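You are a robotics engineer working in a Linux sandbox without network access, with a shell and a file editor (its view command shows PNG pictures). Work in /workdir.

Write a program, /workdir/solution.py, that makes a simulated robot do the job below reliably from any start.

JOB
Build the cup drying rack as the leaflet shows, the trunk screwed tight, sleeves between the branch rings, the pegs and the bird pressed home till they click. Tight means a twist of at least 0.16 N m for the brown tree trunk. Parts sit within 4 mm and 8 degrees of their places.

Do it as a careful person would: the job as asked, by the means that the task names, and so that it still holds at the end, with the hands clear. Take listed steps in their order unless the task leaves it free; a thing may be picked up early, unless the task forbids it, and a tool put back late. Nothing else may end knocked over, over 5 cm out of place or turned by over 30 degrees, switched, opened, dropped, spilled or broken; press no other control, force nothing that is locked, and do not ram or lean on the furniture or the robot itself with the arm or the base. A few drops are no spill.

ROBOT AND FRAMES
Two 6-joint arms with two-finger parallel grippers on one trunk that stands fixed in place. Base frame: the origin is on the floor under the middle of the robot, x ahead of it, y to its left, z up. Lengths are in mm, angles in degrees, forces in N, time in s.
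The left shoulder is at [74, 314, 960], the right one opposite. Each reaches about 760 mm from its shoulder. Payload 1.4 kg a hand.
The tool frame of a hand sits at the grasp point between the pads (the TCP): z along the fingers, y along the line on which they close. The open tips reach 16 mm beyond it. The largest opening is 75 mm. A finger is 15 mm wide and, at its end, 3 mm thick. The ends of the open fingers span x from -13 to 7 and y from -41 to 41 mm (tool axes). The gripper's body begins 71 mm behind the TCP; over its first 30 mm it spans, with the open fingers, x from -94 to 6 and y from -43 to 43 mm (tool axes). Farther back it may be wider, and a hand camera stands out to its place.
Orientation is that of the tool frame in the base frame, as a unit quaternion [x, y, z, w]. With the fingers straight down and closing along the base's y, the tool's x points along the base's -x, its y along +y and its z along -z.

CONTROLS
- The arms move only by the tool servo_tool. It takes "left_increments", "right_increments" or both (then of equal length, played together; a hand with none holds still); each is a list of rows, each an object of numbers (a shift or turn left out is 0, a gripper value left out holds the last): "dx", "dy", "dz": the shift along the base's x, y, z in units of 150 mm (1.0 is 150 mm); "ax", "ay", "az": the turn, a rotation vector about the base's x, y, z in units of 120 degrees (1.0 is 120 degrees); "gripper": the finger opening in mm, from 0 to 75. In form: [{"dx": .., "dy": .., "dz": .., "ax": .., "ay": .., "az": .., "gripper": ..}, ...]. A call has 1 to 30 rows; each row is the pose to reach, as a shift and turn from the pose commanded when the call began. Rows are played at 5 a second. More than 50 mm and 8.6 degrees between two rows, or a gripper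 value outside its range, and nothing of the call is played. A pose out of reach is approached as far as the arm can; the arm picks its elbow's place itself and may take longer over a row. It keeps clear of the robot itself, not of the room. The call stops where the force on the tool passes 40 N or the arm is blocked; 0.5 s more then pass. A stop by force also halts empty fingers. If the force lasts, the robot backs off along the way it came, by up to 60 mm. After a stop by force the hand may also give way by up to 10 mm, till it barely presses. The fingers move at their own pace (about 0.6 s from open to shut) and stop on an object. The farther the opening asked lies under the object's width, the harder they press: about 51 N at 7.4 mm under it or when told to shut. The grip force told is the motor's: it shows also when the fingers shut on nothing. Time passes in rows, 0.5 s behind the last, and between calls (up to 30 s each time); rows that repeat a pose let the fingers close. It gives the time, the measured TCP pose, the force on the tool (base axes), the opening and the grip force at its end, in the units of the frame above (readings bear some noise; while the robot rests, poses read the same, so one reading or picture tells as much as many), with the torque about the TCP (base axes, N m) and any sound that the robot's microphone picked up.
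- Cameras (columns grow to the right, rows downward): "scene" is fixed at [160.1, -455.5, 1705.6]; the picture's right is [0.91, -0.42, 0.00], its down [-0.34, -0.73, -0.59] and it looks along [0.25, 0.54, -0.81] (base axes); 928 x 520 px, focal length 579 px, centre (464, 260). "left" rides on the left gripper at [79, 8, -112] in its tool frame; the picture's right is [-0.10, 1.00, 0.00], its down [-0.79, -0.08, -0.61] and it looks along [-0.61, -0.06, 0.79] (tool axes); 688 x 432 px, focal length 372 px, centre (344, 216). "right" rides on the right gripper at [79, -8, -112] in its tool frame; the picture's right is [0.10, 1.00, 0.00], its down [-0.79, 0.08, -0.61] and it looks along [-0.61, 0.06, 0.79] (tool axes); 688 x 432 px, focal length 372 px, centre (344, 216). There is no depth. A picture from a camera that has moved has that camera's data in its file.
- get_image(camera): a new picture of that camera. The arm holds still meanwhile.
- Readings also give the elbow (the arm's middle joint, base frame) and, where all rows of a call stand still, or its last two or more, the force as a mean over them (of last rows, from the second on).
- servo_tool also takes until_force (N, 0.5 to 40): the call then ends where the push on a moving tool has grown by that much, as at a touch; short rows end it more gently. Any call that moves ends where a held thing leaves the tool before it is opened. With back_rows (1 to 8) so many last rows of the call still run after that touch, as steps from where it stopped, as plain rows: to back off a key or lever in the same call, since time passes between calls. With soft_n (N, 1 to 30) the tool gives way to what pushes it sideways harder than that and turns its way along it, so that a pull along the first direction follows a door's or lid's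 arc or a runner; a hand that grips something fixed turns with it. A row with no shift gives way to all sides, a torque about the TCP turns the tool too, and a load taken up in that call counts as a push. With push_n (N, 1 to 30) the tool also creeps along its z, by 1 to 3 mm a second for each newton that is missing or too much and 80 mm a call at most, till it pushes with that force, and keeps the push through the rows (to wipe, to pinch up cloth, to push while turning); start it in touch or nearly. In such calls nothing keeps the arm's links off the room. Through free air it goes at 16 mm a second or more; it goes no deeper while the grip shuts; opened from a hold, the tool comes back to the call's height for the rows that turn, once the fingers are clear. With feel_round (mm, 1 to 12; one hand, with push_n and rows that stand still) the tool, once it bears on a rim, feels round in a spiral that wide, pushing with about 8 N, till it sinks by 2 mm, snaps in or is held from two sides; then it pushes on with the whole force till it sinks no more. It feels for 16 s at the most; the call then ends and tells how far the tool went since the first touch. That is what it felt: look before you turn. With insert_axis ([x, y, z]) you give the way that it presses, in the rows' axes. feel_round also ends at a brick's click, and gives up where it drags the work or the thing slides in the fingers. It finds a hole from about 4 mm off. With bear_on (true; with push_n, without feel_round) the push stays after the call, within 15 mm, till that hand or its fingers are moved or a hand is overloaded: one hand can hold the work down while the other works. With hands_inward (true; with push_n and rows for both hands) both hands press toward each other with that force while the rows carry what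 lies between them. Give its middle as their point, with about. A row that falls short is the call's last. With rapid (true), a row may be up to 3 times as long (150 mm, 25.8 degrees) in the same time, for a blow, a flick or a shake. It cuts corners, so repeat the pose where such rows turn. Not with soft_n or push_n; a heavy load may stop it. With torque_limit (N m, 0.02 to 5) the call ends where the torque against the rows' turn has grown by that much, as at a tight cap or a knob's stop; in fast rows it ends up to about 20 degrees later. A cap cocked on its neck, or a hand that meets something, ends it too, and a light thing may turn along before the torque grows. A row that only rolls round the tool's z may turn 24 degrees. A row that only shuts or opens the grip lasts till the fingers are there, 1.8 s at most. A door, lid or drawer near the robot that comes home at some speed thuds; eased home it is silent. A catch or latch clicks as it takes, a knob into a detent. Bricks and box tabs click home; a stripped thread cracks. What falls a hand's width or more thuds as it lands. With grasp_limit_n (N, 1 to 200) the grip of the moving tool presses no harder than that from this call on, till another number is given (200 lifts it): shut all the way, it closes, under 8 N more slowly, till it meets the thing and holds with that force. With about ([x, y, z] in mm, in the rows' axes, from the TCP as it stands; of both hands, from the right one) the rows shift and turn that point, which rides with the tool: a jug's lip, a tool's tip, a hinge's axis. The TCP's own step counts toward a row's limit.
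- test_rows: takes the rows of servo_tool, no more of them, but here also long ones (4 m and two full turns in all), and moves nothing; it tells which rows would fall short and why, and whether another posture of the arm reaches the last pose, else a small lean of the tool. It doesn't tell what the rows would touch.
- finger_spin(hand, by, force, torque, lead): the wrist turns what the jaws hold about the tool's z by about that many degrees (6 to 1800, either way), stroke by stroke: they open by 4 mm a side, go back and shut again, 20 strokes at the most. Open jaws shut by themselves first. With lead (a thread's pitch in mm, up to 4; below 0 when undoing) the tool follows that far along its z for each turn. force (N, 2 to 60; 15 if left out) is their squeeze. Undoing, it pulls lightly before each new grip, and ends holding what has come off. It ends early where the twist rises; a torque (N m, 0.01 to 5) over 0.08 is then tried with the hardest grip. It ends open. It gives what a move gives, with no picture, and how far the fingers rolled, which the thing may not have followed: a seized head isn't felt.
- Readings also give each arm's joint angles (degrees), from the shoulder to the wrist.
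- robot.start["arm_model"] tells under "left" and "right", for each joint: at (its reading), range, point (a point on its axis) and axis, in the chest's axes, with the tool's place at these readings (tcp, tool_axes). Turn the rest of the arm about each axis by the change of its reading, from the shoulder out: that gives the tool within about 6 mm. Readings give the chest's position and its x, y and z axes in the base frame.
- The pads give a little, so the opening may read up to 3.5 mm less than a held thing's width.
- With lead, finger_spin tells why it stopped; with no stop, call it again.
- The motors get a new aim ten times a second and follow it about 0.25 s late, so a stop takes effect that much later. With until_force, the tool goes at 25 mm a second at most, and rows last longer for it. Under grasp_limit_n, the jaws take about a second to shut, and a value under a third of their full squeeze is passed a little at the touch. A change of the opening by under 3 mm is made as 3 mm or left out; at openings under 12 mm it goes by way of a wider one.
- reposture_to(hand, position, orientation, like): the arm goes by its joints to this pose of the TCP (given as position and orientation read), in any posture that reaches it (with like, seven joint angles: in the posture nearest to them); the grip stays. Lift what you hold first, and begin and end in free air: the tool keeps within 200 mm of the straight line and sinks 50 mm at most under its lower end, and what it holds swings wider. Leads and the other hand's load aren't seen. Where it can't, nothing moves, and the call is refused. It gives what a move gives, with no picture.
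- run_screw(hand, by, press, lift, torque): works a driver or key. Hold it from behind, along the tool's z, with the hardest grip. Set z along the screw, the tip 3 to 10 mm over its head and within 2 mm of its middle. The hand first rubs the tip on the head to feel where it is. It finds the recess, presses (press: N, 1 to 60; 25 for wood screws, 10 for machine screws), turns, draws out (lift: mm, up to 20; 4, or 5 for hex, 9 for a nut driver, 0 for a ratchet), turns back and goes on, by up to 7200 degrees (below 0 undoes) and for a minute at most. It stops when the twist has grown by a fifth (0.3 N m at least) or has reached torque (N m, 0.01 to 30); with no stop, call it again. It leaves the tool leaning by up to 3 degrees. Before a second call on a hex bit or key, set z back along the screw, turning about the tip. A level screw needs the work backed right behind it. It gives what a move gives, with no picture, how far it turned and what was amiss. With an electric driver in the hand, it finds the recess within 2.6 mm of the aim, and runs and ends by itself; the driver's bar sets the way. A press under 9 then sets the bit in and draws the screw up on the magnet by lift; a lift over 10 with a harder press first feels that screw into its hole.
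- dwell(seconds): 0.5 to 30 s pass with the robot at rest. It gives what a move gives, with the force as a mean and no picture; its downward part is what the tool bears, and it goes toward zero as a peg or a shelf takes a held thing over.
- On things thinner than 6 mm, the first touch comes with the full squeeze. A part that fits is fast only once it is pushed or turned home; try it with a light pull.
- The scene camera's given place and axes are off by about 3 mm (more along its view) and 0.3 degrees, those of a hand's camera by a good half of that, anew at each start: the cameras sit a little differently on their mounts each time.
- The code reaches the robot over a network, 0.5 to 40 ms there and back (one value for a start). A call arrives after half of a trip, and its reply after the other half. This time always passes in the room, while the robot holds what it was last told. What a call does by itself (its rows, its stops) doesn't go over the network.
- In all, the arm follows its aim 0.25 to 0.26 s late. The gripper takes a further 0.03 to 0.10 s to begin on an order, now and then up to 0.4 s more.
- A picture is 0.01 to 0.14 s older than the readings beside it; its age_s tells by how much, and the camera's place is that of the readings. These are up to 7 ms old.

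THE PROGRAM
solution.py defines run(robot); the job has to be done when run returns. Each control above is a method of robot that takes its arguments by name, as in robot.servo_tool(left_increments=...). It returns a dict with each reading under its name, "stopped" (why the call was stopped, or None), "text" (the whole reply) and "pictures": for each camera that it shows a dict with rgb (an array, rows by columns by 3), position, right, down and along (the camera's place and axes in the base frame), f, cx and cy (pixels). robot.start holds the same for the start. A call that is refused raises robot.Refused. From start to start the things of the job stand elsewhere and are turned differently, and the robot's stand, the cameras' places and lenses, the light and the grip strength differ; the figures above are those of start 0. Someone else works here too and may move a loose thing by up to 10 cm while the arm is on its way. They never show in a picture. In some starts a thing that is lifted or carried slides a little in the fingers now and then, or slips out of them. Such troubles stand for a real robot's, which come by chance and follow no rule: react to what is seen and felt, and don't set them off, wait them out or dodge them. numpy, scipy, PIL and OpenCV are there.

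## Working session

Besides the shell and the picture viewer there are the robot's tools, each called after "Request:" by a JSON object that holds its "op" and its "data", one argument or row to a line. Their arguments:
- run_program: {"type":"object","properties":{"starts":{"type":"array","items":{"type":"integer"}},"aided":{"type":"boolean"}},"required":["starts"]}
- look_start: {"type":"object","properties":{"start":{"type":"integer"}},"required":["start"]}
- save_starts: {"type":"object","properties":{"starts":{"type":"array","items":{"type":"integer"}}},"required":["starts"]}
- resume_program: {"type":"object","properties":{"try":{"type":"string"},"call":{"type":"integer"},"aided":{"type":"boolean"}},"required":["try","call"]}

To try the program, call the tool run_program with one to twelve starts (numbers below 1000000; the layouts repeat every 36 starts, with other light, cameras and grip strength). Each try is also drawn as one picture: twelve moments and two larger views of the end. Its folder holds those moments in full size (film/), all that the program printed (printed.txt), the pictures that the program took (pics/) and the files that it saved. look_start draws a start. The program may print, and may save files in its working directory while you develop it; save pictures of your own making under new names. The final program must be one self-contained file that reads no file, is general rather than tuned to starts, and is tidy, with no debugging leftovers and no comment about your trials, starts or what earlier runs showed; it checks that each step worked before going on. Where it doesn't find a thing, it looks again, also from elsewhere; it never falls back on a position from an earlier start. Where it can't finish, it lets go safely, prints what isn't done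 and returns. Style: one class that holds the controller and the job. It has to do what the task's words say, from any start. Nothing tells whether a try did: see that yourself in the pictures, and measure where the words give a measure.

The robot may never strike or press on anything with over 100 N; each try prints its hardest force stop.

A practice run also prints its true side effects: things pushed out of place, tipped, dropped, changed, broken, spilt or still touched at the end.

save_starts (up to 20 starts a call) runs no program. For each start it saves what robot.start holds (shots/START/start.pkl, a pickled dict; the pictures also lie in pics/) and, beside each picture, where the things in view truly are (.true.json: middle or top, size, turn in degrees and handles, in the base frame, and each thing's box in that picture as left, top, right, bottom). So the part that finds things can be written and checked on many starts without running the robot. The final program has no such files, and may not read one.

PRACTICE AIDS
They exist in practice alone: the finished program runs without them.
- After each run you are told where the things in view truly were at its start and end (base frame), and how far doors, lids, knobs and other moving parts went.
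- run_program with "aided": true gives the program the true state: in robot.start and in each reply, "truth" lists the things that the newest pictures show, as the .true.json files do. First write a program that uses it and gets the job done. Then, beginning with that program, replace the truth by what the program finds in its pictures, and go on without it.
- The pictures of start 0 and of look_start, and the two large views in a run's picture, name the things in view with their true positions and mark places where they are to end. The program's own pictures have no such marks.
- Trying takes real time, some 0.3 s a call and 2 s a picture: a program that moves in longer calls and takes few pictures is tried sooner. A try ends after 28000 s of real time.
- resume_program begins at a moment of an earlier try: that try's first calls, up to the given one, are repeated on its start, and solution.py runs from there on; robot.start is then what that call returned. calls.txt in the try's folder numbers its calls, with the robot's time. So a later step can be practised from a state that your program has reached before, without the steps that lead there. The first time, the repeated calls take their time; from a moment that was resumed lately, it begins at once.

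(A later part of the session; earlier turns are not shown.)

```bash
cd /workdir; sed -n 1,520p dev/core.py
```

```text
class RackBuilder:
    """Controller and job. Poses are 4 x 4 matrices; a step that fails raises RuntimeError and is tried anew."""

    def __init__(self, robot):
        self.robot, self.troubles = robot, (RuntimeError, ValueError, robot.Refused)
        self.arms = {hand: SimpleNamespace(offset=np.zeros(6), lag=FRICTION_LAG.copy(), fine=FRICTION_LAG.copy(),
                                           synced=np.ones(6, bool)) for hand in HANDS}
        self.read(robot.start)
        for hand, arm in self.arms.items():
            picture = robot.start["pictures"][hand]
            camera = shift(*picture["position"])
            axes = np.column_stack([picture[axis] for axis in ("right", "down", "along")])
            camera[:3, :3] = Rotation.from_matrix(axes).as_matrix()
            arm.mount = inv(forward(hand, arm.read)) @ camera
            arm.aim = arm.read.copy()
        self.base, self.base_doubt = None, None
        self.trays, self.far = {}, 900.0
        self.loose, self.seated, self.held = [], [], None
        self.active, self.clicked, self.placed, self.firm, self.doubts = "right", False, False, 0, []

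    # ------------------------------------------------------------ moving

    def read(self, reply):
        """Keeps the joint angles and finger openings that a reply tells."""
        self.reply = reply
        for hand, arm in self.arms.items():
            arm.read, arm.width = measured(hand, reply), reply[hand + "_width"]
        news = " ".join([line for line in reply["text"].split("\n") if not line.startswith(("clock", "left_", "right_", "chest", "left joints", "right joints", "stops so far"))]) #dbg
        if news and reply is not self.robot.start: self.note("NEWS", news) #dbg

    def joints(self, hand):
        """The joint angles as they truly are, by the calibration."""
        return self.arms[hand].read + self.arms[hand].offset

    def tool(self, hand):
        return forward(hand, self.joints(hand))

    def holds(self, hand):
        return self.held is not None and self.held.hand == hand

    def send(self, hand, aims, grip=None, pressing=False):
        """Plays aims for the joints as rows; a stop is a fault unless the hand is meant to press."""
        arm, fingers = self.arms[hand], {} if grip is None else {"gripper": float(grip)}
        aims = np.vstack([arm.aim, within_limits(aims)])
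        aims = np.vstack([stepped(hand, first, last, 42, 7.5) for first, last in zip(aims, aims[1:])])
        for k in range(0, len(aims), 30):
            start, poses = forward(hand, arm.aim), forward(hand, aims[k:k + 30])
            steps = np.hstack([(poses[:, :3, 3] - start[:3, 3]) / 150, to_vector(poses @ inv(start))[:, 3:] / 120])
            rows = [dict(zip(("dx", "dy", "dz", "ax", "ay", "az"), map(float, step)), **fingers) for step in steps]
            self.read(self.robot.servo_tool(**{hand + "_increments": rows}))
            arm.aim = inverse(hand, poses[-1])
            for sound in re.findall(r"\b(snap|click|pop)\b", self.reply["text"]):
                self.clicked = sound != "pop"
            if self.reply["stopped"] or "out of reach" in self.reply["text"]:
                self.note("STOP lead", (arm.aim - arm.read).round(1), self.reply[hand + "_ft_force"]) #dbg
                arm.aim = arm.read + np.clip(arm.aim - arm.read, -arm.lag, arm.lag) * (not self.reply["stopped"])
                arm.synced[:] = False
                if pressing:
                    return
                raise RuntimeError(f"the {hand} arm stopped short ({self.reply['stopped'] or 'out of reach'})")

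    def follow(self, hand, path, pace=25.0, grip=None, wait=0, free=True):
        """Leads the joints along a path; each aim runs ahead of its joint by the lag that friction causes.

        pace is the longest step in mm, and wait the number of rows given to the fingers first. From a move through
        free air the lags are learnt.
        """
        arm = self.arms[hand]
        path = np.vstack([arm.read, np.atleast_2d(path) - arm.offset])
        if joint_room(path[1:]).min() < -5:
            raise RuntimeError(f"a pose is out of the {hand} arm's reach")
        aims, way, anchor, before = [arm.aim] * wait, np.zeros(6), arm.read, arm.read
        slack = np.clip(arm.aim - arm.read, -arm.lag, arm.lag) * 0.6
        for first, last in zip(path, path[1:]):
            moving = np.abs(last - anchor) > 0.06
            way, anchor = np.where(moving, np.sign(last - anchor), way), np.where(moving, last, anchor)
            slack = np.where(way != 0, way * arm.lag, slack)
            aims += list(stepped(hand, first, last, pace, min(6.5, pace / 3)) + slack)
        self.send(hand, aims + aims[-1:] * 2, grip)
        if free:
            moved = (np.abs(arm.read - before) > 0.4) & (way != 0)
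            error = arm.read + way * arm.lag - arm.aim
            arm.lag -= 0.12 * np.clip(error * way, -1, 1) * (moved & arm.synced)
            arm.aim = arm.aim + error * moved * np.where(arm.synced, 0.25, 1.0)
            arm.synced |= moved

    def glide(self, hand, pose, pace=10.0, **options):
        """Moves the tool in a straight line."""
        now = self.tool(hand)
        count = 1 + int(norm(pose[:3, 3] - now[:3, 3]) / 20)
        self.follow(hand, inverse(hand, between(now, pose, np.arange(1, count + 1) / count)), pace, **options)

    def settle(self, hand, pose):
        """Glides to a pose, and makes up for what friction leaves of the way."""
        self.glide(hand, pose, 5)
        for _ in range(2):
            if norm(pose[:3, 3] - self.tool(hand)[:3, 3]) > 1.8:
                self.send(hand, [self.arms[hand].aim + 0.8 * (inverse(hand, pose) - self.joints(hand))] * 3)

    def rise(self, hand, height, pace=10.0):
        """Moves the tool straight up; where the arm nears its full stretch or a limit, the shoulder lifts it on."""
        heights = np.linspace(0, height, 8)
        path = inverse(hand, shift(z=heights) @ self.tool(hand))
        cramped = (joint_room(path) < 2) | (path[:, 2] < min(32, path[0, 2] - 4))
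        straight = heights[max(0, np.argmax(np.append(cramped, True)) - 1)]
        if straight > 0:
            self.glide(hand, shift(z=straight) @ self.tool(hand), pace)
        if straight < height:
            joints = within_limits(self.joints(hand))
            self.follow(hand, joints + SHOULDER_ONLY * (height - straight) / jacobian(hand, joints)[2, 1], pace)
            self.note("  shoulder lift %.0f of %.0f" % (height - straight, height), joints.round(), self.joints(hand).round()) #dbg

    def fingers(self, hand, width):
        """Opens or shuts the fingers with the arm at rest."""
        self.send(hand, [self.arms[hand].aim] * 4, width)

    def press(self, hand, force, point, drag=0.0):
        """Pushes down with a point of the tool, and may drag it towards the camera's side."""
        arm, push = self.arms[hand], apply(turn(2, yaw_of(self.tool(hand))), (drag, 0, -force))
        aim = arm.read + yield_under(hand, self.joints(hand), point, push) + 1.5 * SHOULDER_ONLY
        self.send(hand, [*stepped(hand, arm.aim, aim, 14, 2.5, least=3), aim, aim], pressing=True)

    def ease(self, hand):
        """Takes the load off the arm."""
        arm = self.arms[hand]
        for _ in range(2):
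            if np.any(np.abs(arm.aim - arm.read) > 0.6 * arm.lag):
                self.send(hand, stepped(hand, arm.aim, arm.read, 20, 3, least=3))

    # ------------------------------------------------------------ keeping clear

    def obstacles(self, but=None, rack=True):
        """Points on the trays' rims, the loose parts and, with rack, the seated ones; one part may be left out."""
        parts = [(part, part.pose) for part in self.loose]
        parts += [(part, self.base @ part.seat) for part in self.seated if rack]
        points = [apply(pose, part.kind.shape.points) for part, pose in parts if part is not but]
        points += [apply(tray, tray_rim(hand)) for hand, tray in self.trays.items()]
        return np.vstack([np.empty((0, 3)), *points])

    def clearance(self, hand, poses, width, points):
        """Distance of the hand, at each of many poses, from points, the table, the robot's stand and the leaflet."""
        corners = apply(poses, np.vstack([box((-94, 8), (-43, 43), (-66, -101)), CAMERA_AT[hand]]))
        x, y, z = np.moveaxis(corners, -1, 0)
        stand = np.minimum(np.hypot(np.maximum(x - STAND_FRONT, 0), np.maximum(z - STAND_TOP, 0)),
                           np.hypot(x - ARM_FOOT[hand][0], y - ARM_FOOT[hand][1]) - 70)
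        gaps = np.minimum(np.minimum(stand, self.far + 0.4 * (z - TABLE) - x), z - BASE_TOP)
        gaps = np.minimum(gaps[:, :-1].min(1), gaps[:, -1] - 22)
        for k, (pose, roll) in enumerate(zip(poses, inverse(hand, poses)[:, 5])):
            seen = apply(inv(pose), points)
            seen = seen[(np.abs(seen - (-12, 0, -130)) < (155, 125, 185)).all(1)]
            gaps[k] = min(gaps[k], hand_distance(hand, width, seen, roll).min(initial=40))
        return gaps

    def margin(self, hand, poses, width, points, lifts=(0.0,), up=0.0):
        """How safe each of many poses is, in mm of clearance; nearness to a joint's limit counts likewise."""
        flat = poses.reshape(-1, 4, 4)
        margins = np.minimum(*(joint_room(inverse(hand, shift(z=z) @ flat)) for z in (0.0, up))) / 2.5
        for z in lifts:
            live = margins > 0
            if live.any():
                margins[live] = np.minimum(margins[live], self.clearance(hand, shift(z=z) @ flat[live], width, points))
        return margins.reshape(poses.shape[:-2])

    def travel(self, hand, pose, grip=None):
        """Goes to a pose by the way that keeps best clear of everything; the other arm makes room first."""
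        if self.active != hand:
            self.park(OTHER[hand])
            self.active = hand
        width = min(self.arms[hand].width, grip or 75)
        self.follow(hand, self.route(hand, pose, width), 30.0, grip if width == grip else None)
        if grip and grip > width + 1:
            self.fingers(hand, grip)

    def park(self, hand):
        """Takes a hand up and out to its own side."""
        side = 1 if hand == "left" else -1
        pose = shift(300, side * 440, 1000) @ hand_down(side * 25, 5)
        if norm(self.tool(hand)[:3, 3] - pose[:3, 3]) > 20:
            self.follow(hand, self.route(hand, pose, self.arms[hand].width), 30.0)

    def gaps_along(self, hand, poses, width, points):
        """How far the hand and its load stay from everything, the other arm included, at each of many poses."""
        load = np.array([[0.0, 0.0, 16.0]])
        if self.holds(hand):
            load = np.vstack([load, apply(self.held.grasp, self.held.kind.shape.points[::6])])
        carried = apply(poses, load)
        gaps = cKDTree(np.vstack([points, [0, 0, 0]])).query(carried, distance_upper_bound=40)[0]
        other = np.linspace(ARM_FOOT[OTHER[hand]][:2], self.tool(OTHER[hand])[:2, 3], 8)
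        return np.min([np.minimum(gaps, carried[..., 2] - BASE_TOP).min(1),
                       norm(poses[:, None, :2, 3] - other, axis=-1).min(1) / 2 - 85,
                       self.clearance(hand, poses, (width, self.arms[hand].width), points)], axis=0)

    def route(self, hand, pose, width):
        """Joint angles to pass on the way to a pose: straight there, up and over, or else by a random detour."""
        ends = np.array([self.joints(hand), inverse(hand, pose)])
        ways, points, dice = [ends], self.obstacles()[::3], np.random.default_rng(0)
        for height, pull in zip((30, 60, 60, 110, 110, 170, 170, 230, 230), (0, 0, 60, 0, 70, 0, 90, 70, 150)):
            vias = np.array([raised(hand, joints, height, pull) for joints in ends])
            ways += [np.vstack([ends[0], via, ends[1]]) for via in (vias, vias[0], vias[1])]
        plain = len(ways)
        for _ in range(150):
            lifted = [raised(hand, joints, dice.uniform(25, 70), 0) for joints in ends]
            middle = ends[0] + dice.uniform(0.2, 1) * (ends[1] - ends[0])
            middle += dice.normal((0, -8, -8, 0, 0, 0), (16, 12, 12, 20, 12, 12))
            vias = [via for via in (lifted[0], middle, lifted[1]) if joint_room(via) > 5]
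            ways.append(np.vstack([ends[0], *vias, ends[1]]))
        at_ends = self.gaps_along(hand, forward(hand, ends), width, points)
        least, best, lack, gap = np.inf, None, np.inf, 0.0
        for count, way in enumerate(ways):
            if count >= plain and (lack < 0 or lack < 6 and count > 70):
                break
            joints = np.vstack([stepped(hand, first, last, 16, 5) for first, last in zip(way, way[1:])])
            if len(joints) >= least or joint_room(way[1:-1]).min(initial=9) < 5:
                continue
            gaps, steps = self.gaps_along(hand, forward(hand, joints), width, points), np.arange(len(joints))
            wanted = np.minimum(14, np.minimum(at_ends[0] + 1.5 * steps, at_ends[1] + 1.5 * steps[::-1]) - 1)
            cost = len(joints) + (np.maximum(32 - gaps, 0) ** 3).sum() / 150 + 10 * (np.maximum(9 - gaps, 0) ** 2).sum()
            if cost < least:
                least, best, lack, gap = cost, way[1:], (wanted - gaps).max(), gaps[wanted > gaps].min(initial=40)
        if count > plain: self.note("route", len(best), "lack %.0f gap %.0f" % (lack, gap), at_ends.round(), "tried", count) #dbg
        if gap < 1.5 and lack > 2:
            raise RuntimeError(f"there is no clear way for the {hand} arm")
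        return best

    # ------------------------------------------------------------ seeing

    def look(self, hand):
        """Takes a picture with a hand's camera, and marks what the hand itself hides."""
        arm, tool = self.arms[hand], self.tool(hand)
        view = make_view(self.robot.get_image(camera=hand)["pictures"][hand], tool @ arm.mount)
        view.hand, view.read, view.tool = hand, arm.read, tool
        view.hidden = paint(view, hand_solids(arm.width), tool, 5)
        self.keep(view) #dbg
        return view

    def look_at(self, hand, target, height, aside=0.0):
        """Takes a picture of a place from about that height, from a direction that lies aside of the arm's own."""
        yaw, tilt, z, back = np.meshgrid(bearing(target - ARM_FOOT[hand]) + aside * np.linspace(1, 0, 4),
                                         np.arange(-15, 36, 5.0), height + np.array([0, 30, 60]), (0, 40, -40, -90))
        behind = apply(hand_down(0, tilt), self.arms[hand].mount[:3, 3])
        reach = (z + behind[..., 2] - target[2]) * np.tan(np.radians(tilt + 27)) + behind[..., 0] + back
        poses = shift(target[0], target[1], z) @ turn(2, yaw) @ shift(-reach) @ hand_down(0, tilt)
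        wish = np.abs(tilt) / 10 + np.abs(yaw - yaw.flat[0]) / 12 + (z - height) / 25 + np.abs(back) / 15
        margins = self.margin(hand, poses, 75, self.obstacles()[::3])
        gaps = self.clearance(hand, poses.reshape(-1, 4, 4), 75, self.obstacles()[::9]).reshape(yaw.shape)
< truncated lines 248-288 >
...und = fit(view, BASE, found.pose, summed(2 * found.doubt, spread(3, 1.2)), hidden, draws=3000)
            fits.append(fit(view, BASE, found.pose, spread(2, 1), hidden))
        best = max(fits, key=lambda found: found.share)
        self.note("search base %.2f %d" % (best.share, best.count), to_vector(best.pose)); self.show(view, [(BASE, best.pose)]) #dbg
        return rough, best if best.share > 0.8 and best.count > 120 or best.share > 0.93 and best.count > 55 else None

    def find_base(self, hand):
        """Looks for the base, from one side after another, and notes where it stands."""
        middle = np.array([430.0, 20.0, BASE_TOP])
        target = middle if self.base is None else self.base[:3, 3]
        for aside in (0, 0, 35, -35, 20, -20):
            view = self.look_at(hand, target, 985 if self.base is None or self.seated else 940, aside)
            rough, found = self.search_base(view)
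            if found:
                self.set_base(found.pose)
                return view, found
            target = middle if rough is None else rough[:3, 3]
        raise RuntimeError("the base was not found")

    def set_base(self, pose):
        """Notes that the base stands level at a pose, which later pictures are free to correct."""
        self.base, self.base_doubt = shift(*pose[:2, 3], BASE_TOP) @ turn(2, yaw_of(pose)), None

    def see_rack(self, view, load=0, play=1.0, stack=False, pressed=False):
        """Refines the base's pose from its marks and, if asked, from what stands on the stud.

        play is how far it may have slid. An arm that presses on it bends, and is not quite where it is read.
        """
        camera = inv(self.base) @ view.pose
        doubt = spread(2.5, 0.7, camera)
        if self.base_doubt is not None:
            doubt = summed(self.base_doubt, spread(0.3, 0.08, camera))
        doubt = summed(doubt, spread((play, play, 0), (0, 0, 0.5 * play)))
        if pressed:
            foot = inv(self.base) @ view.tool @ self.held.grasp
            doubt = summed(doubt, spread((2, 2, 3), (0.4, 0.4, 0.8), foot), spread(0.5, 0.3, camera))
        found = fit(view, BASE, self.base, doubt, self.cover(view, self.seated) | load, 3000 if pressed else 1500)
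        sure = found.share > 0.7 and found.count > 30 or found.share > 0.88 and found.count > 17
        text = "base %.2f/%d" % (found.share, found.count); before = self.base; items = [(BASE, found.pose)] #dbg
        if sure:
            self.base, doubt = found.pose, found.doubt
        pile = [part for part in self.seated if norm(part.seat[:2, 3] - STUD) < 5] if stack else []
        for part in pile:
            others = [other for other in pile if other.seat[2, 3] > part.seat[2, 3] + 5]
            found = fit(view, posed(part.kind.shape, part.seat), self.base, summed(doubt, spread(0.15, 0.1, part.seat)),
                        self.cover(view, others, 2) | load)
            text += " %s %.2f/%d" % (part.kind.name[:3], found.share, found.count); items.append((part.kind.shape, found.pose @ part.seat)) #dbg
            if found.share > 0.6 and found.count > 25:
                self.base, doubt, sure = found.pose, found.doubt, True
        self.base_doubt = doubt
        self.text = text + " by %s" % to_vector(inv(before) @ self.base).round(1); self.items = items #dbg
        return sure

    def calibrate(self):
        """Finds each arm's joint offsets and its camera's place from several pictures of the base."""
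        sights, cameras = [], np.zeros((2, 3))
        for hand in HANDS:
            view, found = self.find_base(hand)
            for viewpoint in (None, (50, 0, 70, 150), (-40, 0, 90, 130), (0, 20, 60, 160), (0, -10, 60, 100)):
                if viewpoint:
                    view = self.look_round(hand, *viewpoint)
                    found = fit(view, BASE, self.base, spread(6, 1.6, inv(self.base) @ view.pose), draws=3000)
                    self.note("calib %.2f %d" % (found.share, found.count)) if found.share < .9 else 0 #dbg
                if found.share > 0.8 and found.count > 60:
                    sights.append((hand, view.read, inv(view.pose) @ found.pose))
                    cameras = self.solve_offsets(sights)
        for hand, camera in zip(HANDS, cameras):
            self.arms[hand].mount = shift(*camera) @ self.arms[hand].mount

    def look_round(self, hand, aside, tilt, back, height):
        """Takes a picture of the base from a pose relative to it, drawn in as far as the arm's reach asks."""
        out = self.base[:3, 3] - ARM_FOOT[hand]
        pose = shift(*self.base[:3, 3]) @ turn(2, aside + bearing(out)) @ shift(-back, 0, height) @ hand_down(0, tilt)
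        poses = shift(*np.outer(-out[:2] / norm(out[:2]), np.arange(0, 160, 10))) @ pose
        self.travel(hand, poses[np.argmax(np.minimum(joint_room(inverse(hand, poses)), 4))])
        return self.look(hand)

    def solve_offsets(self, sights):
        """Joint offsets and the base's pose that explain all sights of it; gives the shifts of the cameras."""
        def misfit(values):
            base, own = shift(*values[:3]) @ turn(2, values[3]), dict(zip(HANDS, values[4:].reshape(2, 9)))
            errors = [own[hand] / (0.7, 0.8, 1.0, 2.0, 1.5, 2.0, 1.2, 1.2, 1.2) for hand in HANDS]
            errors.append([values[2] - BASE_TOP])
            for hand, joints, seen in sights:
                camera = forward(hand, joints + own[hand][:6]) @ shift(*own[hand][6:]) @ self.arms[hand].mount
                errors.append(to_vector(seen @ inv(base) @ camera) / (1, 1, 1, 0.2, 0.2, 0.2))
            return np.concatenate(errors)

        start = np.concatenate([self.base[:3, 3], [yaw_of(self.base)], np.zeros(18)])
        result = least_squares(misfit, start, loss="soft_l1", f_scale=1.5)
        self.set_base(shift(*result.x[:3]) @ turn(2, result.x[3]))
        for hand, own in zip(HANDS, result.x[4:].reshape(2, 9)):
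            self.arms[hand].offset = own[:6]
        if len(sights) > 8: self.note("offsets", result.x[4:].round(1), "rms", result.fun[19:].reshape(-1, 6).std(0).round(1)) #dbg
        return result.x[4:].reshape(2, 9)[:, 6:]

    def survey(self, hand):
        """Finds a hand's tray and the parts in it."""
        side, (colour, half) = 1 if hand == "left" else -1, TRAYS[hand]
        xs, ys = np.arange(150, 780, 3.0), side * 300 + np.arange(-340, 340, 3.0)
        target, chart = np.array([self.base[0, 3], self.base[1, 3] + side * 290, TRAY_FLOOR]), 0
        kinds = list({id(step[0]): step[0] for step in LEAFLET if step[0].hand == hand}.values())
        for part in self.loose:
            part.worth *= part.kind.hand != hand
        for k, (aside, across) in enumerate(((0, 0), (0, 70), (0, -70), (30, 0), (-30, 0), (20, 90), (-20, -90))):
            view = self.look_at(hand, target + side * across * Y, 965, aside)
            chart = chart + top_down(view, likeness(view.rgb, colour) - 0.04, TRAY_RIM - 1, xs, ys)
            self.trays[hand] = best_rectangle(np.clip(chart, -0.08, 1), xs, ys, half, np.arange(-16, 16.1, 1))[1]
            target = self.trays[hand][:3, 3] + TRAY_FLOOR * Z
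            self.note("tray", to_vector(self.trays[hand])[[0, 1, 5]]) #dbg
            for sort in kinds:
                self.spot(view, sort, self.trays[hand], half + (-10 if sort.planted else 110))
            self.show(view, [(p.kind.standing, p.pose) for p in self.loose]) #dbg
            if k >= 2 and not any(map(self.missing, kinds)) and all(part.worth for part in self.loose):
                break

    def missing(self, sort):
        """How many parts of a sort are still to be found."""
        return sum(step[0] is sort for step in LEAFLET) - sum(part.kind is sort for part in self.loose + self.seated)

    def spot(self, view, sort, frame, half):
        """Adds the parts of a sort that a picture shows standing in a rectangle to the loose ones, or betters them."""
        others = np.array([(0, 0)] + [part.pose[:2, 3] for part in self.loose if part.kind is not sort and part.worth])

        def wanted(places):
            inside = (np.abs(apply(inv(frame), places)[:, :2]) < half).all(1)
            # A part with pins stands only in holes, and one in the base's holes is seated.
            off_base = (np.abs(apply(inv(self.base), places)[:, :2]) > BASE_HALF + 10).any(1)
            free = off_base & (norm(places[:, None, :2] - others, axis=-1).min(1) > 35)
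            return inside & free if sort.planted else inside

        step = {5: 5, 90: 10, 180: 5, 360: 45}[sort.period]
        yaws = np.arange(0, sort.period, step)
        if sort is HOOP:
            yaws = yaw_of(self.trays[sort.hand]) + 90 + step * np.arange(-1, 2)
        fits = []
        for pose in proposals(view, sort.standing, shift(z=TRAY_FLOOR) @ turn(2, yaws), wanted, 12):
            middle, rise = apply(pose, sort.shape.points.mean(0)), self.floor_under(pose[:3, 3]) - TRAY_FLOOR
            pose = shift(*on_level(view, project(view, middle), middle[2] + rise) - middle) @ pose
            fits.append(fit(view, sort.standing, pose, spread((4, 4, 1), (0.7, 0.7, step / 2))))
        taken = self.cover(view, self.seated, 0)
        for found in sorted(fits, key=lambda found: -found.share ** 3 * found.count):
            whole = len(outline(view, sort.standing, found.pose, None, 10000)[0])
            body, worth = paint(view, sort.standing.solids, found.pose), found.share ** 3 * found.count / max(whole, 1)
            if found.share < 0.8 or found.count < max(25, 0.55 * whole) or (body & taken).sum() > 0.4 * body.sum():
                continue
            taken |= body
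            self.register(SimpleNamespace(kind=sort, pose=upright(found.pose), worth=worth))

    def register(self, new):
        """Counts a part as loose, in the stead of those that were seen less well at its place or are too many."""
        rivals = [part for part in self.loose if norm((part.pose - new.pose)[:2, 3]) < 21]
        if not rivals and not self.missing(new.kind):
            rivals = sorted((part for part in self.loose if part.kind is new.kind), key=lambda part: part.worth)[:1]
        room = self.missing(new.kind) or any(part.kind is new.kind for part in rivals)
        if room and all(part.worth < new.worth for part in rivals):
            self.forget(*rivals)
            self.loose.append(new)

    def forget(self, *parts):
        """Strikes parts off the loose ones."""
        self.loose = [part for part in self.loose if not any(part is gone for gone in parts)]

    def search(self, sort, near):
        """Looks for a part round a place, then all over the table."""
        side = 1 if sort.hand == "left" else -1
        tray, base = self.trays[sort.hand][:3, 3], self.base[:3, 3]
        places = (near, near + 60 * Y, near - 60 * Y, tray + side * 60 * Y, (tray + base) / 2, base)
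        for place, aside in zip(places, (0, 30, -30, 0, 0, 0)):
            view = self.look_at(sort.hand, np.append(place[:2], TRAY_FLOOR), 940, aside)
            self.spot(view, sort, shift(self.far / 2 + 100), (self.far / 2 - 70, 640))
            self.show(view, [(p.kind.standing, p.pose) for p in self.loose]) #dbg
            if not self.missing(sort):
                return

    # ------------------------------------------------------------ the base

    def work_place(self, turning=False):
        """Where the base has room between the trays, and how it must stand for both arms to reach all of it.

        The table goes at least as far as the trays do. So the base keeps off the table's edge by keeping level with
        them: as well as the arms' reach allows, and in any case while it is turned.
        """
        middle = min(tray[0, 3] for tray in self.trays.values())
        x, y = (grid.ravel() for grid in np.meshgrid(middle + np.arange(-80, 100, 5.0), np.arange(-200, 260, 2.0)))
        spots = shift(x, y, BASE_TOP)
        gaps = np.min([norm(np.maximum(np.abs((inv(self.trays[hand]) @ spots)[:, :2, 3]) - TRAYS[hand][1], 0), axis=1)
                       for hand in HANDS], axis=0) - 160
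        farthest = np.min([foot[0] + np.sqrt(np.maximum(WORK_REACH[hand] ** 2 - (y - foot[1]) ** 2, 0))
                           for hand, foot in ARM_FOOT.items()], axis=0)
        wish = np.maximum(np.minimum(390, 385 + 0.5 * y), np.clip(farthest, (middle - 25) * turning, middle - 15))
        spot = spots[np.argmax(np.minimum(gaps, 20) - 0.01 * np.abs(y - 30) - 0.4 * np.abs(x - wish))]
        self.note("gap", gaps.max()) #dbg
        bearings = [bearing(spot[:3, 3] - ARM_FOOT[hand]) for hand in HANDS]
        return spot @ turn(2, np.mean(bearings) + 45)

    def bring_base(self, near=12.0, aligned=7.0):
        """Slides the base to the work place, unless it stands that near to it and is that well aligned."""
        goal, left = self.work_place(), []
        while len(left) < 3 or left[-1] < left[-3] - 10:
            away, angle = goal[:3, 3] - self.base[:3, 3], wrap(yaw_of(goal) - yaw_of(self.base))
            self.note("base off", away, angle) #dbg
            if norm(away) < near and abs(angle) < aligned:
                return
            left.append(norm(away) + abs(angle))
            if abs(angle) > 15:
                away = self.work_place(turning=True)[:3, 3] - self.base[:3, 3]
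            shifts = np.linspace(0, 1, 2 + int(norm(away) / 15)) if norm(away) > 5 else np.zeros(1)
            turns = np.linspace(0, angle, 2 + int(abs(angle) / 8))[1:] if abs(angle) > 3 else np.zeros(0)
            way = shift(*np.outer(away, shifts)) @ self.base
            if not self.haul(np.concatenate([way, way[-1] @ turn(2, turns)])):
                return
            self.find_base(self.active)

    def haul(self, way):
        """Spreads the fingers in the well and slides the base along as much of a way as one grip allows, if any."""
        yaw, tilt = (grid.ravel() for grid in np.meshgrid(np.arange(0, 360, 12.0), (5.0, 15.0, 25.0, 35.0)))
        holds = shift(*WELL, -5) @ hand_down(yaw, tilt) @ shift(z=-10)
        points, plans = self.obstacles(rack=False)[::3], []
        for hand in (hand for hand in HANDS if not self.holds(hand)):
            margins = np.full((len(way), len(holds)), -1.0)
            margins[0] = self.margin(hand, way[0] @ holds, 32, self.obstacles(), lifts=(0, 40), up=50)
            for k in range(1, len(way)):
                live = margins[k - 1] > 4
                ahead = self.margin(hand, way[k] @ holds[live], 32, points, up=40)
                margins[k, live] = np.minimum(margins[k - 1, live], ahead)
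            steps = (margins > 4).sum(0)
            least = margins[steps - 1, np.arange(len(holds))]
            worth = steps + np.minimum(least, 12) / 6 - tilt / 30 + (hand == self.active)
            plans.append((worth.max(), hand, holds[worth.argmax()], steps[worth.argmax()]))
        _, hand, hold, steps = max(plans, key=lambda plan: plan[0])
        self.note("haul", hand, steps, "of", len(way), "tilt %.0f" % (180 - lean_of(hold))) #dbg
        if steps < 2:
```

```bash
cd /workdir; sed -n 246,290p dev/core.py; echo ......; sed -n 520,800p dev/core.py
```

```text
        margins = self.margin(hand, poses, 75, self.obstacles()[::3])
        gaps = self.clearance(hand, poses.reshape(-1, 4, 4), 75, self.obstacles()[::9]).reshape(yaw.shape)
        best = np.argmax(5 * np.minimum(margins, 3) + 0.5 * np.minimum(gaps, 25) - wish)
        self.travel(hand, poses.reshape(-1, 4, 4)[best], grip=None if self.holds(hand) else 75)
        view = self.look(hand)
        if self.holds(hand):
            view.hidden |= paint(view, self.held.kind.shape.solids, view.tool @ self.held.grasp, 6)
        return view

    def cover(self, view, parts, grow=4):
        """What the hand and some seated parts hide."""
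        hidden = view.hidden.copy()
        for part in parts:
            hidden |= paint(view, part.kind.standing.solids, self.base @ part.seat, grow)
        return hidden

    def in_front(self, view, pose):
        """The seated parts that are nearer to the camera than a pose."""
        reach = norm((pose - view.pose)[:2, 3]) - 12
        return [part for part in self.seated if norm((self.base @ part.seat - view.pose)[:2, 3]) < reach]

    def floor_under(self, place):
        """The height of what a part stands on."""
        if np.all(np.abs(apply(inv(self.base), place)[:2]) < BASE_HALF):
            return BASE_TOP
        in_tray = any(np.all(np.abs(apply(inv(tray), place)[:2]) < TRAYS[hand][1]) for hand, tray in self.trays.items())
        return TRAY_FLOOR if in_tray else TABLE

    def search_base(self, view):
        """The base anywhere in a picture: its rough place, and its fit if that is sound."""
        xs, ys = np.arange(120, 760, 6.0), np.arange(-330, 380, 6.0)
        chart = top_down(view, 1.5 * likeness(view.rgb, "lawn") - 0.5, BASE_TOP, xs, ys)
        covered, rough = best_rectangle(chart, xs, ys, BASE_HALF - 3, np.arange(0, 180, 6))
        if covered < 0.1:
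            return None, None
        rough, fits = shift(z=BASE_TOP) @ rough, []
        poses = [rough @ shift(along) @ turn(2, flip) for flip in (0, 180) for along in (0, -14, 14)]
        for pose in poses + ([] if self.base is None else [self.base]):
            hidden = view.hidden.copy()
            for part in self.seated:
                hidden |= paint(view, part.kind.standing.solids, pose @ part.seat, 8)
            found = fit(view, BASE_EDGE, pose, spread((10, 10, 16), 4), hidden, draws=4000)
            found = fit(view, BASE, found.pose, summed(2 * found.doubt, spread(3, 1.2)), hidden, draws=3000)
            fits.append(fit(view, BASE, found.pose, spread(2, 1), hidden))
        best = max(fits, key=lambda found: found.share)
......
        if steps < 2:
            return False
        self.travel(hand, shift(z=45) @ self.base @ hold, grip=12)
        if not self.see_rack(self.look(hand), play=3) or norm(self.base[:2, 3] - way[0][:2, 3]) > 12:
            return True
        path = []
        for before, pose in zip(way, way[1:steps]):
            move = np.append(pose[:3, 3] - before[:3, 3], 85 * np.radians(to_vector(inv(before) @ pose)[5]))
            move, joints = move / norm(move), inverse(hand, pose @ hold)
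            path.append(joints + yield_under(hand, joints, inv(hold)[:3, 3], 3.5 * move[:3] - 2 * Z, 0.33 * move[3]))
        self.glide(hand, shift(z=15) @ self.base @ hold)
        self.glide(hand, self.base @ hold, 5)
        try:
            self.fingers(hand, 50)
            if self.arms[hand].width < 40:
                self.follow(hand, path, 14, free=False)
                self.ease(hand)
                self.set_base(self.tool(hand) @ inv(hold))
                self.note("hauled, off by", to_vector(inv(way[steps - 1]) @ self.tool(hand) @ inv(hold)).round(1)) #dbg
        finally:
            self.fingers(hand, 12)
        self.rise(hand, 45)
        return True

    # ------------------------------------------------------------ taking a part

    def rate(self, sort, frame, grasps, widths, points, lifts):
        """The margins of grasps of a part that stands in a frame, and how much they are worth."""
        margins = self.margin(sort.hand, frame @ grasps, widths, points, lifts, max(lifts))
        joints = inverse(sort.hand, frame @ grasps)
        strain = np.abs(joints[..., 4:]).sum(-1) + 6 * np.maximum(54 - joints[..., 2], 0)
        worth = 2 * np.minimum(margins, 1.5) + np.minimum(margins, 4) + 0.15 * np.minimum(margins, 10)
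        return np.array([margins, worth - 0.006 * strain])

    def rate_stand(self, sort, frame, grasps, but=None):
        """Rates grasps of a loose part, for taking it up or standing it down."""
        return self.rate(sort, frame, grasps, (sort.thick - 8, sort.thick + sort.gap), self.obstacles(but), (0, 20, 45))

    def rate_seat(self, step, grasps):
        """Rates grasps of a part over its place, for the way in and for letting go."""
        sort, place, entry, seat = step
        low = max(seat, entry - 30)
        frame, points = self.base @ shift(*place, low), self.obstacles()
        rating = self.rate(sort, frame, grasps, (sort.thick + 2, sort.thick + 9), points, (0, 15, entry + 25 - low))
        if sort.slant:
            leaning = shift(z=entry - low) @ slanted(grasps, sort.slant) @ grasps
            rating = np.minimum(rating, self.rate(sort, frame, leaning, sort.thick, points, (0, 15)))
        return rating

    def plan_grasp(self, part, step):
        """The hand's pose on a part, in the part's frame, that suits both where it stands and where it goes."""
        sort = part.kind
        here, there = np.full((2, 2) + sort.fits.shape[1:], -50.0)
        grasps, fits = sort.grasps[0], sort.fits[0]
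        here[:, fits] = self.rate_stand(sort, part.pose, grasps[fits], part)
        there[:, fits] = self.rate_seat(step, grasps[fits])
        there = best_spin(sort, there)
        blind = sort.blind[0]
        if sort is TRUNK:
            there[0] = np.where(blind > 0, np.minimum(there[0], 2 - blind / 8), there[0])
        there[1] += sort.merit[0] - (blind > 0) * (1.2 + blind / 30)
        best = np.unravel_index((here[1] + there[1]).argmax(), fits.shape)
        return SimpleNamespace(part=part, grasp=grasps[best], worth=here[1][best] + there[1][best],
                               margin=min(here[0][best], there[0][best]), there=there)

    def better_place(self, part):
        """A place in the open from which a part is easy to take."""
        sort, foot = part.kind, ARM_FOOT[part.kind.hand]
        if sort is TRUNK:
            return self.base @ shift(*CLEARING)
        x, y = (grid.ravel() for grid in np.meshgrid(np.arange(-110, 111, 10.0), np.arange(-80, 81, 10.0)))
        spots = apply(self.trays[sort.hand], np.column_stack([x, y, np.full(len(x), TRAY_FLOOR)]))
        free = cKDTree(self.obstacles(part)[:, :2]).query(spots[:, :2])[0]
        return shift(*spots[np.argmax(np.minimum(free, 60) - 0.1 * np.abs(norm((spots - foot)[:, :2], axis=1) - 400))])

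    def plan_detour(self, plan):
        """How to take a part and stand it elsewhere, so that it can be taken anew as its place needs."""
        part, sort, rest = plan.part, plan.part.kind, self.better_place(plan.part)
        here = np.full((2,) + sort.fits.shape, -50.0)
        here[:, sort.fits] = self.rate_stand(sort, part.pose, sort.grasps[sort.fits], part)
        midway, detours = self.rate_stand(sort, rest, sort.grasps, part), []
        for spin in range(0, sort.period, 15):
            turned = np.roll(midway, -spin // 5, axis=-1)
            down = best_spin(sort, turned)
            first, second = (here[1] + down[1] + sort.merit).argmax(), (turned[1, 0] + plan.there[1]).argmax()
            stages = ((here, first), (down, first), (turned, second), (plan.there, second))
            margins, worths = np.transpose([rating.reshape(2, -1)[:, k] for rating, k in stages])
            detours.append(SimpleNamespace(grasp=sort.grasps.reshape(-1, 4, 4)[first], rest=rest @ turn(2, spin),
                                           worth=worths.sum() + sort.merit.flat[first], margin=margins.min()))
        return max(detours, key=lambda detour: detour.worth)

    def fetch(self, step):
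        """Takes a part for a step. One that can't be held as its place needs is first stood somewhere better."""
        sort = step[0]
        if not any(part.kind is sort for part in self.loose):
            self.search(sort, self.trays[sort.hand][:3, 3])
        parts = [part for part in self.loose if part.kind is sort]
        in_the_way = [part for part in parts if self.floor_under(part.pose[:3, 3]) == BASE_TOP]
        if not parts:
            raise RuntimeError(f"no {sort.name} was found")
        plan = max((self.plan_grasp(part, step) for part in in_the_way or parts), key=lambda plan: plan.worth)
        self.note("plan", sort.name, plan.part.pose[:3, 3].round(), "worth %.1f margin %.1f" % (plan.worth, plan.margin)) #dbg
        for _ in range(2):
            if plan.margin >= 2 or sort.planted or in_the_way and self.seated:
                break
            detour = self.plan_detour(plan)
            self.note("detour margin %.1f" % detour.margin, to_vector(detour.rest)[[0, 1, 5]].round()) #dbg
            if detour.margin < plan.margin + 0.8:
                break
            self.take(plan.part, detour.grasp)
            plan = self.plan_grasp(self.set_down(detour.rest), step)
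            self.note("plan worth %.1f margin %.1f" % (plan.worth, plan.margin)) #dbg
        self.take(plan.part, plan.grasp)

    def take(self, part, grasp):
        """Picks up a part and measures how it lies in the fingers."""
        sort = part.kind
        hand, arm = sort.hand, self.arms[sort.hand]
        self.note("take", sort.name, part.pose[:3, 3].round(), "tilt %.0f z %.0f" % (180 - lean_of(grasp), grasp[2, 3]), inverse(hand, part.pose @ grasp).round()) #dbg
        self.travel(hand, shift(z=40) @ part.pose @ grasp, grip=sort.thick + sort.gap)
        view = self.look(hand)
        found = see_standing(view, sort, part.pose)
        self.note("  seen %.2f/%d" % (found.share, found.count), to_vector(inv(part.pose) @ found.pose).round(1)); self.show(view, [(sort.standing, found.pose)]) #dbg
        if found.share < 0.6 or found.count < 30:
            self.forget(part)
            self.rise(hand, 60)
            self.survey(hand)
            if self.missing(sort):
                self.search(sort, part.pose[:3, 3])
            raise RuntimeError(f"the {sort.name} was not where it had been")
        part.pose = found.pose
        self.glide(hand, shift(z=12) @ part.pose @ grasp)
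        self.settle(hand, part.pose @ grasp)
        tool = self.tool(hand)
        self.fingers(hand, 0)
        self.note("  grip %.1f" % arm.width, "off", to_vector(inv(part.pose @ grasp) @ tool).round(1), "moved", to_vector(inv(tool) @ self.tool(hand))[:3].round(1)) #dbg
        if not sort.thick - 2.7 < arm.width < sort.thick + 2.5:
            self.fingers(hand, sort.thick + sort.gap)
            self.rise(hand, 45)
            raise RuntimeError(f"the fingers missed the {sort.name}")
        self.forget(part)
        lie = inv(tool) @ part.pose
        lie[1, 3] -= apply(lie, grasp[2, 3] * Z)[1]  # the fingers have centred it
        doubt = summed(found.doubt, spread((0.5, 1.5, 0.5), (1.2, 0.5, 1.5), inv(lie)))
        self.held = SimpleNamespace(kind=sort, hand=hand, origin=part.pose, grasp=lie, prior=lie, doubt=doubt,
                                    bias=np.zeros(3), share=1.0, tried=False)
        self.rise(hand, 18, pace=5)
        self.rise(hand, 22 + self.height_to_clear(part.pose))
        self.see_held(self.look(hand))
        self.note("  lifted", self.text2); self.show(self.view, self.items2) #dbg

    def height_to_clear(self, pose):
        """How far a part that is on the trunk must rise to come off it."""
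        place = (inv(self.base) @ pose)[:3, 3]
        return max(0.0, TRUNK_TOP - place[2]) if self.seated and norm(place[:2] - STUD) < 9 else 0.0

    def set_down(self, rest):
        """Stands the held part on a level place and lets go of it."""
        held, sort, hand = self.held, self.held.kind, self.held.hand
        grasps = turn(2, np.arange(0, 360, sort.period)) @ inv(held.grasp)
        pose = rest @ grasps[self.rate_stand(sort, rest, grasps)[1].argmax()]
        self.travel(hand, shift(z=25) @ pose)
        self.glide(hand, shift(z=8) @ pose)
        self.glide(hand, shift(z=-4) @ pose, 3, free=False)
        self.ease(hand)
        part = SimpleNamespace(kind=sort, pose=upright(self.tool(hand) @ held.grasp), worth=0.5)
        self.note("  set down", part.pose[:3, 3].round(1), rest[:3, 3].round(1)) #dbg
        part.pose[2, 3] = rest[2, 3]
        self.fingers(hand, sort.thick + sort.gap)
        self.held = None
        self.loose.append(part)
        if sort is not TRUNK:
            self.rise(hand, 35)
        return part

    def see_held(self, view):
        """Measures anew how the part lies in the fingers; it may have slid between the pads. Gives what it hides."""
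        held, shape = self.held, self.held.kind.shape
        if self.arms[held.hand].width < held.kind.thick - 4.5:
            raise RuntimeError(f"the {held.kind.name} slipped out")
        pads, pose = inv(held.prior), view.tool @ held.prior
        hidden = self.cover(view, self.in_front(view, pose))
        sunk = shape.points[apply(inv(self.base) @ pose, shape.points)[:, 2] < -1]
        if len(sunk):
            hidden |= paint(view, [sunk], pose, 2)
        last = fit(view, shape, view.tool @ shift(*-held.bias) @ held.grasp, 0.3 * held.doubt, hidden)
        found = fit(view, shape, pose, held.doubt, hidden)
        found = first = last if last.score > found.score + 0.02 else found
        self.text2 = "held %.2f/%d" % (found.share, found.count) #dbg
        play = summed(spread((1.2, 0.5, 1.2), (0.5, 1.5, 1), pads), spread(0, (0, 0, 1.5)))
        if first.share < max(0.7, held.share - 0.11):
            doubt = summed(spread((4, 0.7, 4), (0.7, 5, 1), pads), spread(0, (0, 0, 3)))
            slides = [shift(z=z) for z in (0, -7, 7, -14, 14)]
            slides += [pads @ turn(1, angle) @ held.prior for angle in (-12, 12, -24, 24)]
            if held.kind.period in (90, 360):
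                slides += [turn(2, spin) for spin in (-8, 8, -16, 16, -24, 24)]
            for slide in slides:
                slid = fit(view, shape, fit(view, shape, pose @ slide, doubt, hidden, draws=2500).pose, play, hidden)
                gain = min(0.22, max(0.1, (1 - first.share) / 2))
                if slid.share > max(first.share + gain, found.share, 0.5) and slid.count > first.count:
                    found = slid
                if found.share > 0.92:
                    break
            self.text2 += " w%.2f" % found.share #dbg
            held.share = found.share
        held.share = max(held.share * (held.share < 1), found.share)
        if found is not first:
            held.prior, held.doubt, held.bias = inv(view.tool) @ found.pose, play, np.zeros(3)
            self.text2 += " SLID" #dbg
        self.text2 += " by %s" % to_vector(inv(view.tool @ held.grasp) @ found.pose).round(1); self.items2 = [(shape, found.pose)]; self.view = view #dbg
        if found.share > 0.4:
            held.grasp = shift(*held.bias) @ inv(view.tool) @ found.pose
        return paint(view, shape.solids, view.tool @ held.grasp, 3)

    def set_depth(self, above):
        """Moves the held part's estimate along the camera's ray, as it seemed that far above what it rests on."""
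        held = self.held
        ray = held.grasp[:3, 3] - self.arms[held.hand].mount[:3, 3]
        fall = -(inv(self.base) @ self.tool(held.hand))[2, :3] @ ray
        change = ray * np.clip(above, -4, 4) / fall
        held.grasp, held.bias = shift(*change) @ held.grasp, held.bias + change

    # ------------------------------------------------------------ putting it in

    def watch(self, entry, play=1.0, pressed=False):
        """Sees the held part and the rack in one picture; gives the part's pose on the base, and if that is sure."""
        view = self.look(self.held.hand)
        load, stack = self.see_held(view), entry == TRUNK_TOP
        sure = self.see_rack(view, load, play, stack, pressed) or self.see_rack(view, load, 6, stack, pressed)
        pose = inv(self.base) @ view.tool @ self.held.grasp; self.note("    at", pose[:3, 3].round(1), "lean %.1f" % lean_of(pose), self.text2, self.text); self.show(view, self.items + self.items2) #dbg
        return inv(self.base) @ view.tool @ self.held.grasp, sure

    def landing(self, goal):
        """Where the held part would come down if only the shoulder moved.

        Gives the miss in x, y and yaw, the steps of the wrist that mend it, and the shoulder's step.
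        """
        hand, grasp = self.held.hand, self.held.grasp
        pose, slopes = self.tool(hand) @ grasp, jacobian(hand, self.joints(hand), grasp[:3, 3])
        way = np.append(goal[:3, 3] - pose[:3, 3], to_vector(goal @ inv(pose))[5])
        steps = np.linalg.solve(slopes[[0, 1, 2, 5]][:, [1, 3, 4, 5]], way)
        miss = np.append(way[:2] - slopes[:2, 1] * way[2] / slopes[2, 1], way[3])
        return miss, np.append(np.zeros(3), steps[1:]), steps[0]

    def nudge(self, hand, steps, use):
        """Turns some wrist joints a little. A joint sticks and has play, so it backs off and comes in from one side."""
        arm = self.arms[hand]
        target = arm.read + steps
        arm.rest = np.where(use, target + 0.3 * arm.fine, arm.rest)
        back, final = np.where(use, target - arm.lag - 1.0, arm.rest), np.where(use, target + arm.fine, arm.rest)
        self.send(hand, [*stepped(hand, arm.aim, back, 40, 7), back, final, final])
        arm.fine += 0.3 * np.clip(target - arm.read, -1, 1) * use
        self.trace.append((np.where(use, arm.read - target, np.nan)[3:]).round(1).tolist()) #dbg

    def line_up(self, goal, tolerance):
        """Nudges the wrist till the part would come down on the goal; gives how far it moved the part."""
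        hand, moved = self.held.hand, None
        twist = {5: 6.0, 180: 0.7}.get(self.held.kind.period, 2.0)
        self.trace = [] #dbg
        for count in range(16):
            miss, steps, _ = self.landing(goal)
            moved = norm(miss[:2]) if moved is None else moved
            if norm(miss[:2]) < tolerance + 0.03 * count and abs(miss[2]) < twist or count == 15:
                self.note("      lined up in", count, miss.round(1), "from %.1f" % moved, self.trace) #dbg
                break
            slopes = jacobian(hand, self.joints(hand), self.held.grasp[:3, 3])
            effect = np.abs(steps) * np.hypot(norm(slopes[:2], axis=0) / tolerance, slopes[5] / twist)
            self.nudge(hand, steps, effect >= min(0.6, effect.max()))
        return moved

    def approach(self, step):
        """Brings the held part near its place; gives the pose on the base at which it is to enter."""
        sort, place, entry, _ = step
        hand, spins = sort.hand, turn(2, np.arange(0, 360, sort.period))
        worth = self.rate_seat(step, spins @ inv(self.held.grasp))[1]
        goal = shift(*place, entry) @ spins[worth.argmax()]
        tool = self.base @ goal @ inv(self.held.grasp)
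        self.note("  enter margin %.1f" % self.rate_seat(step, spins @ inv(self.held.grasp))[0][worth.argmax()], inverse(hand, tool).round()) #dbg
        self.set_base(self.base)
        # From a little behind, the camera sees more of the base.
        firsts = shift(*apply(turn(2, yaw_of(tool)), np.outer((40, 20, 0), X)).T) @ shift(z=28) @ tool
```

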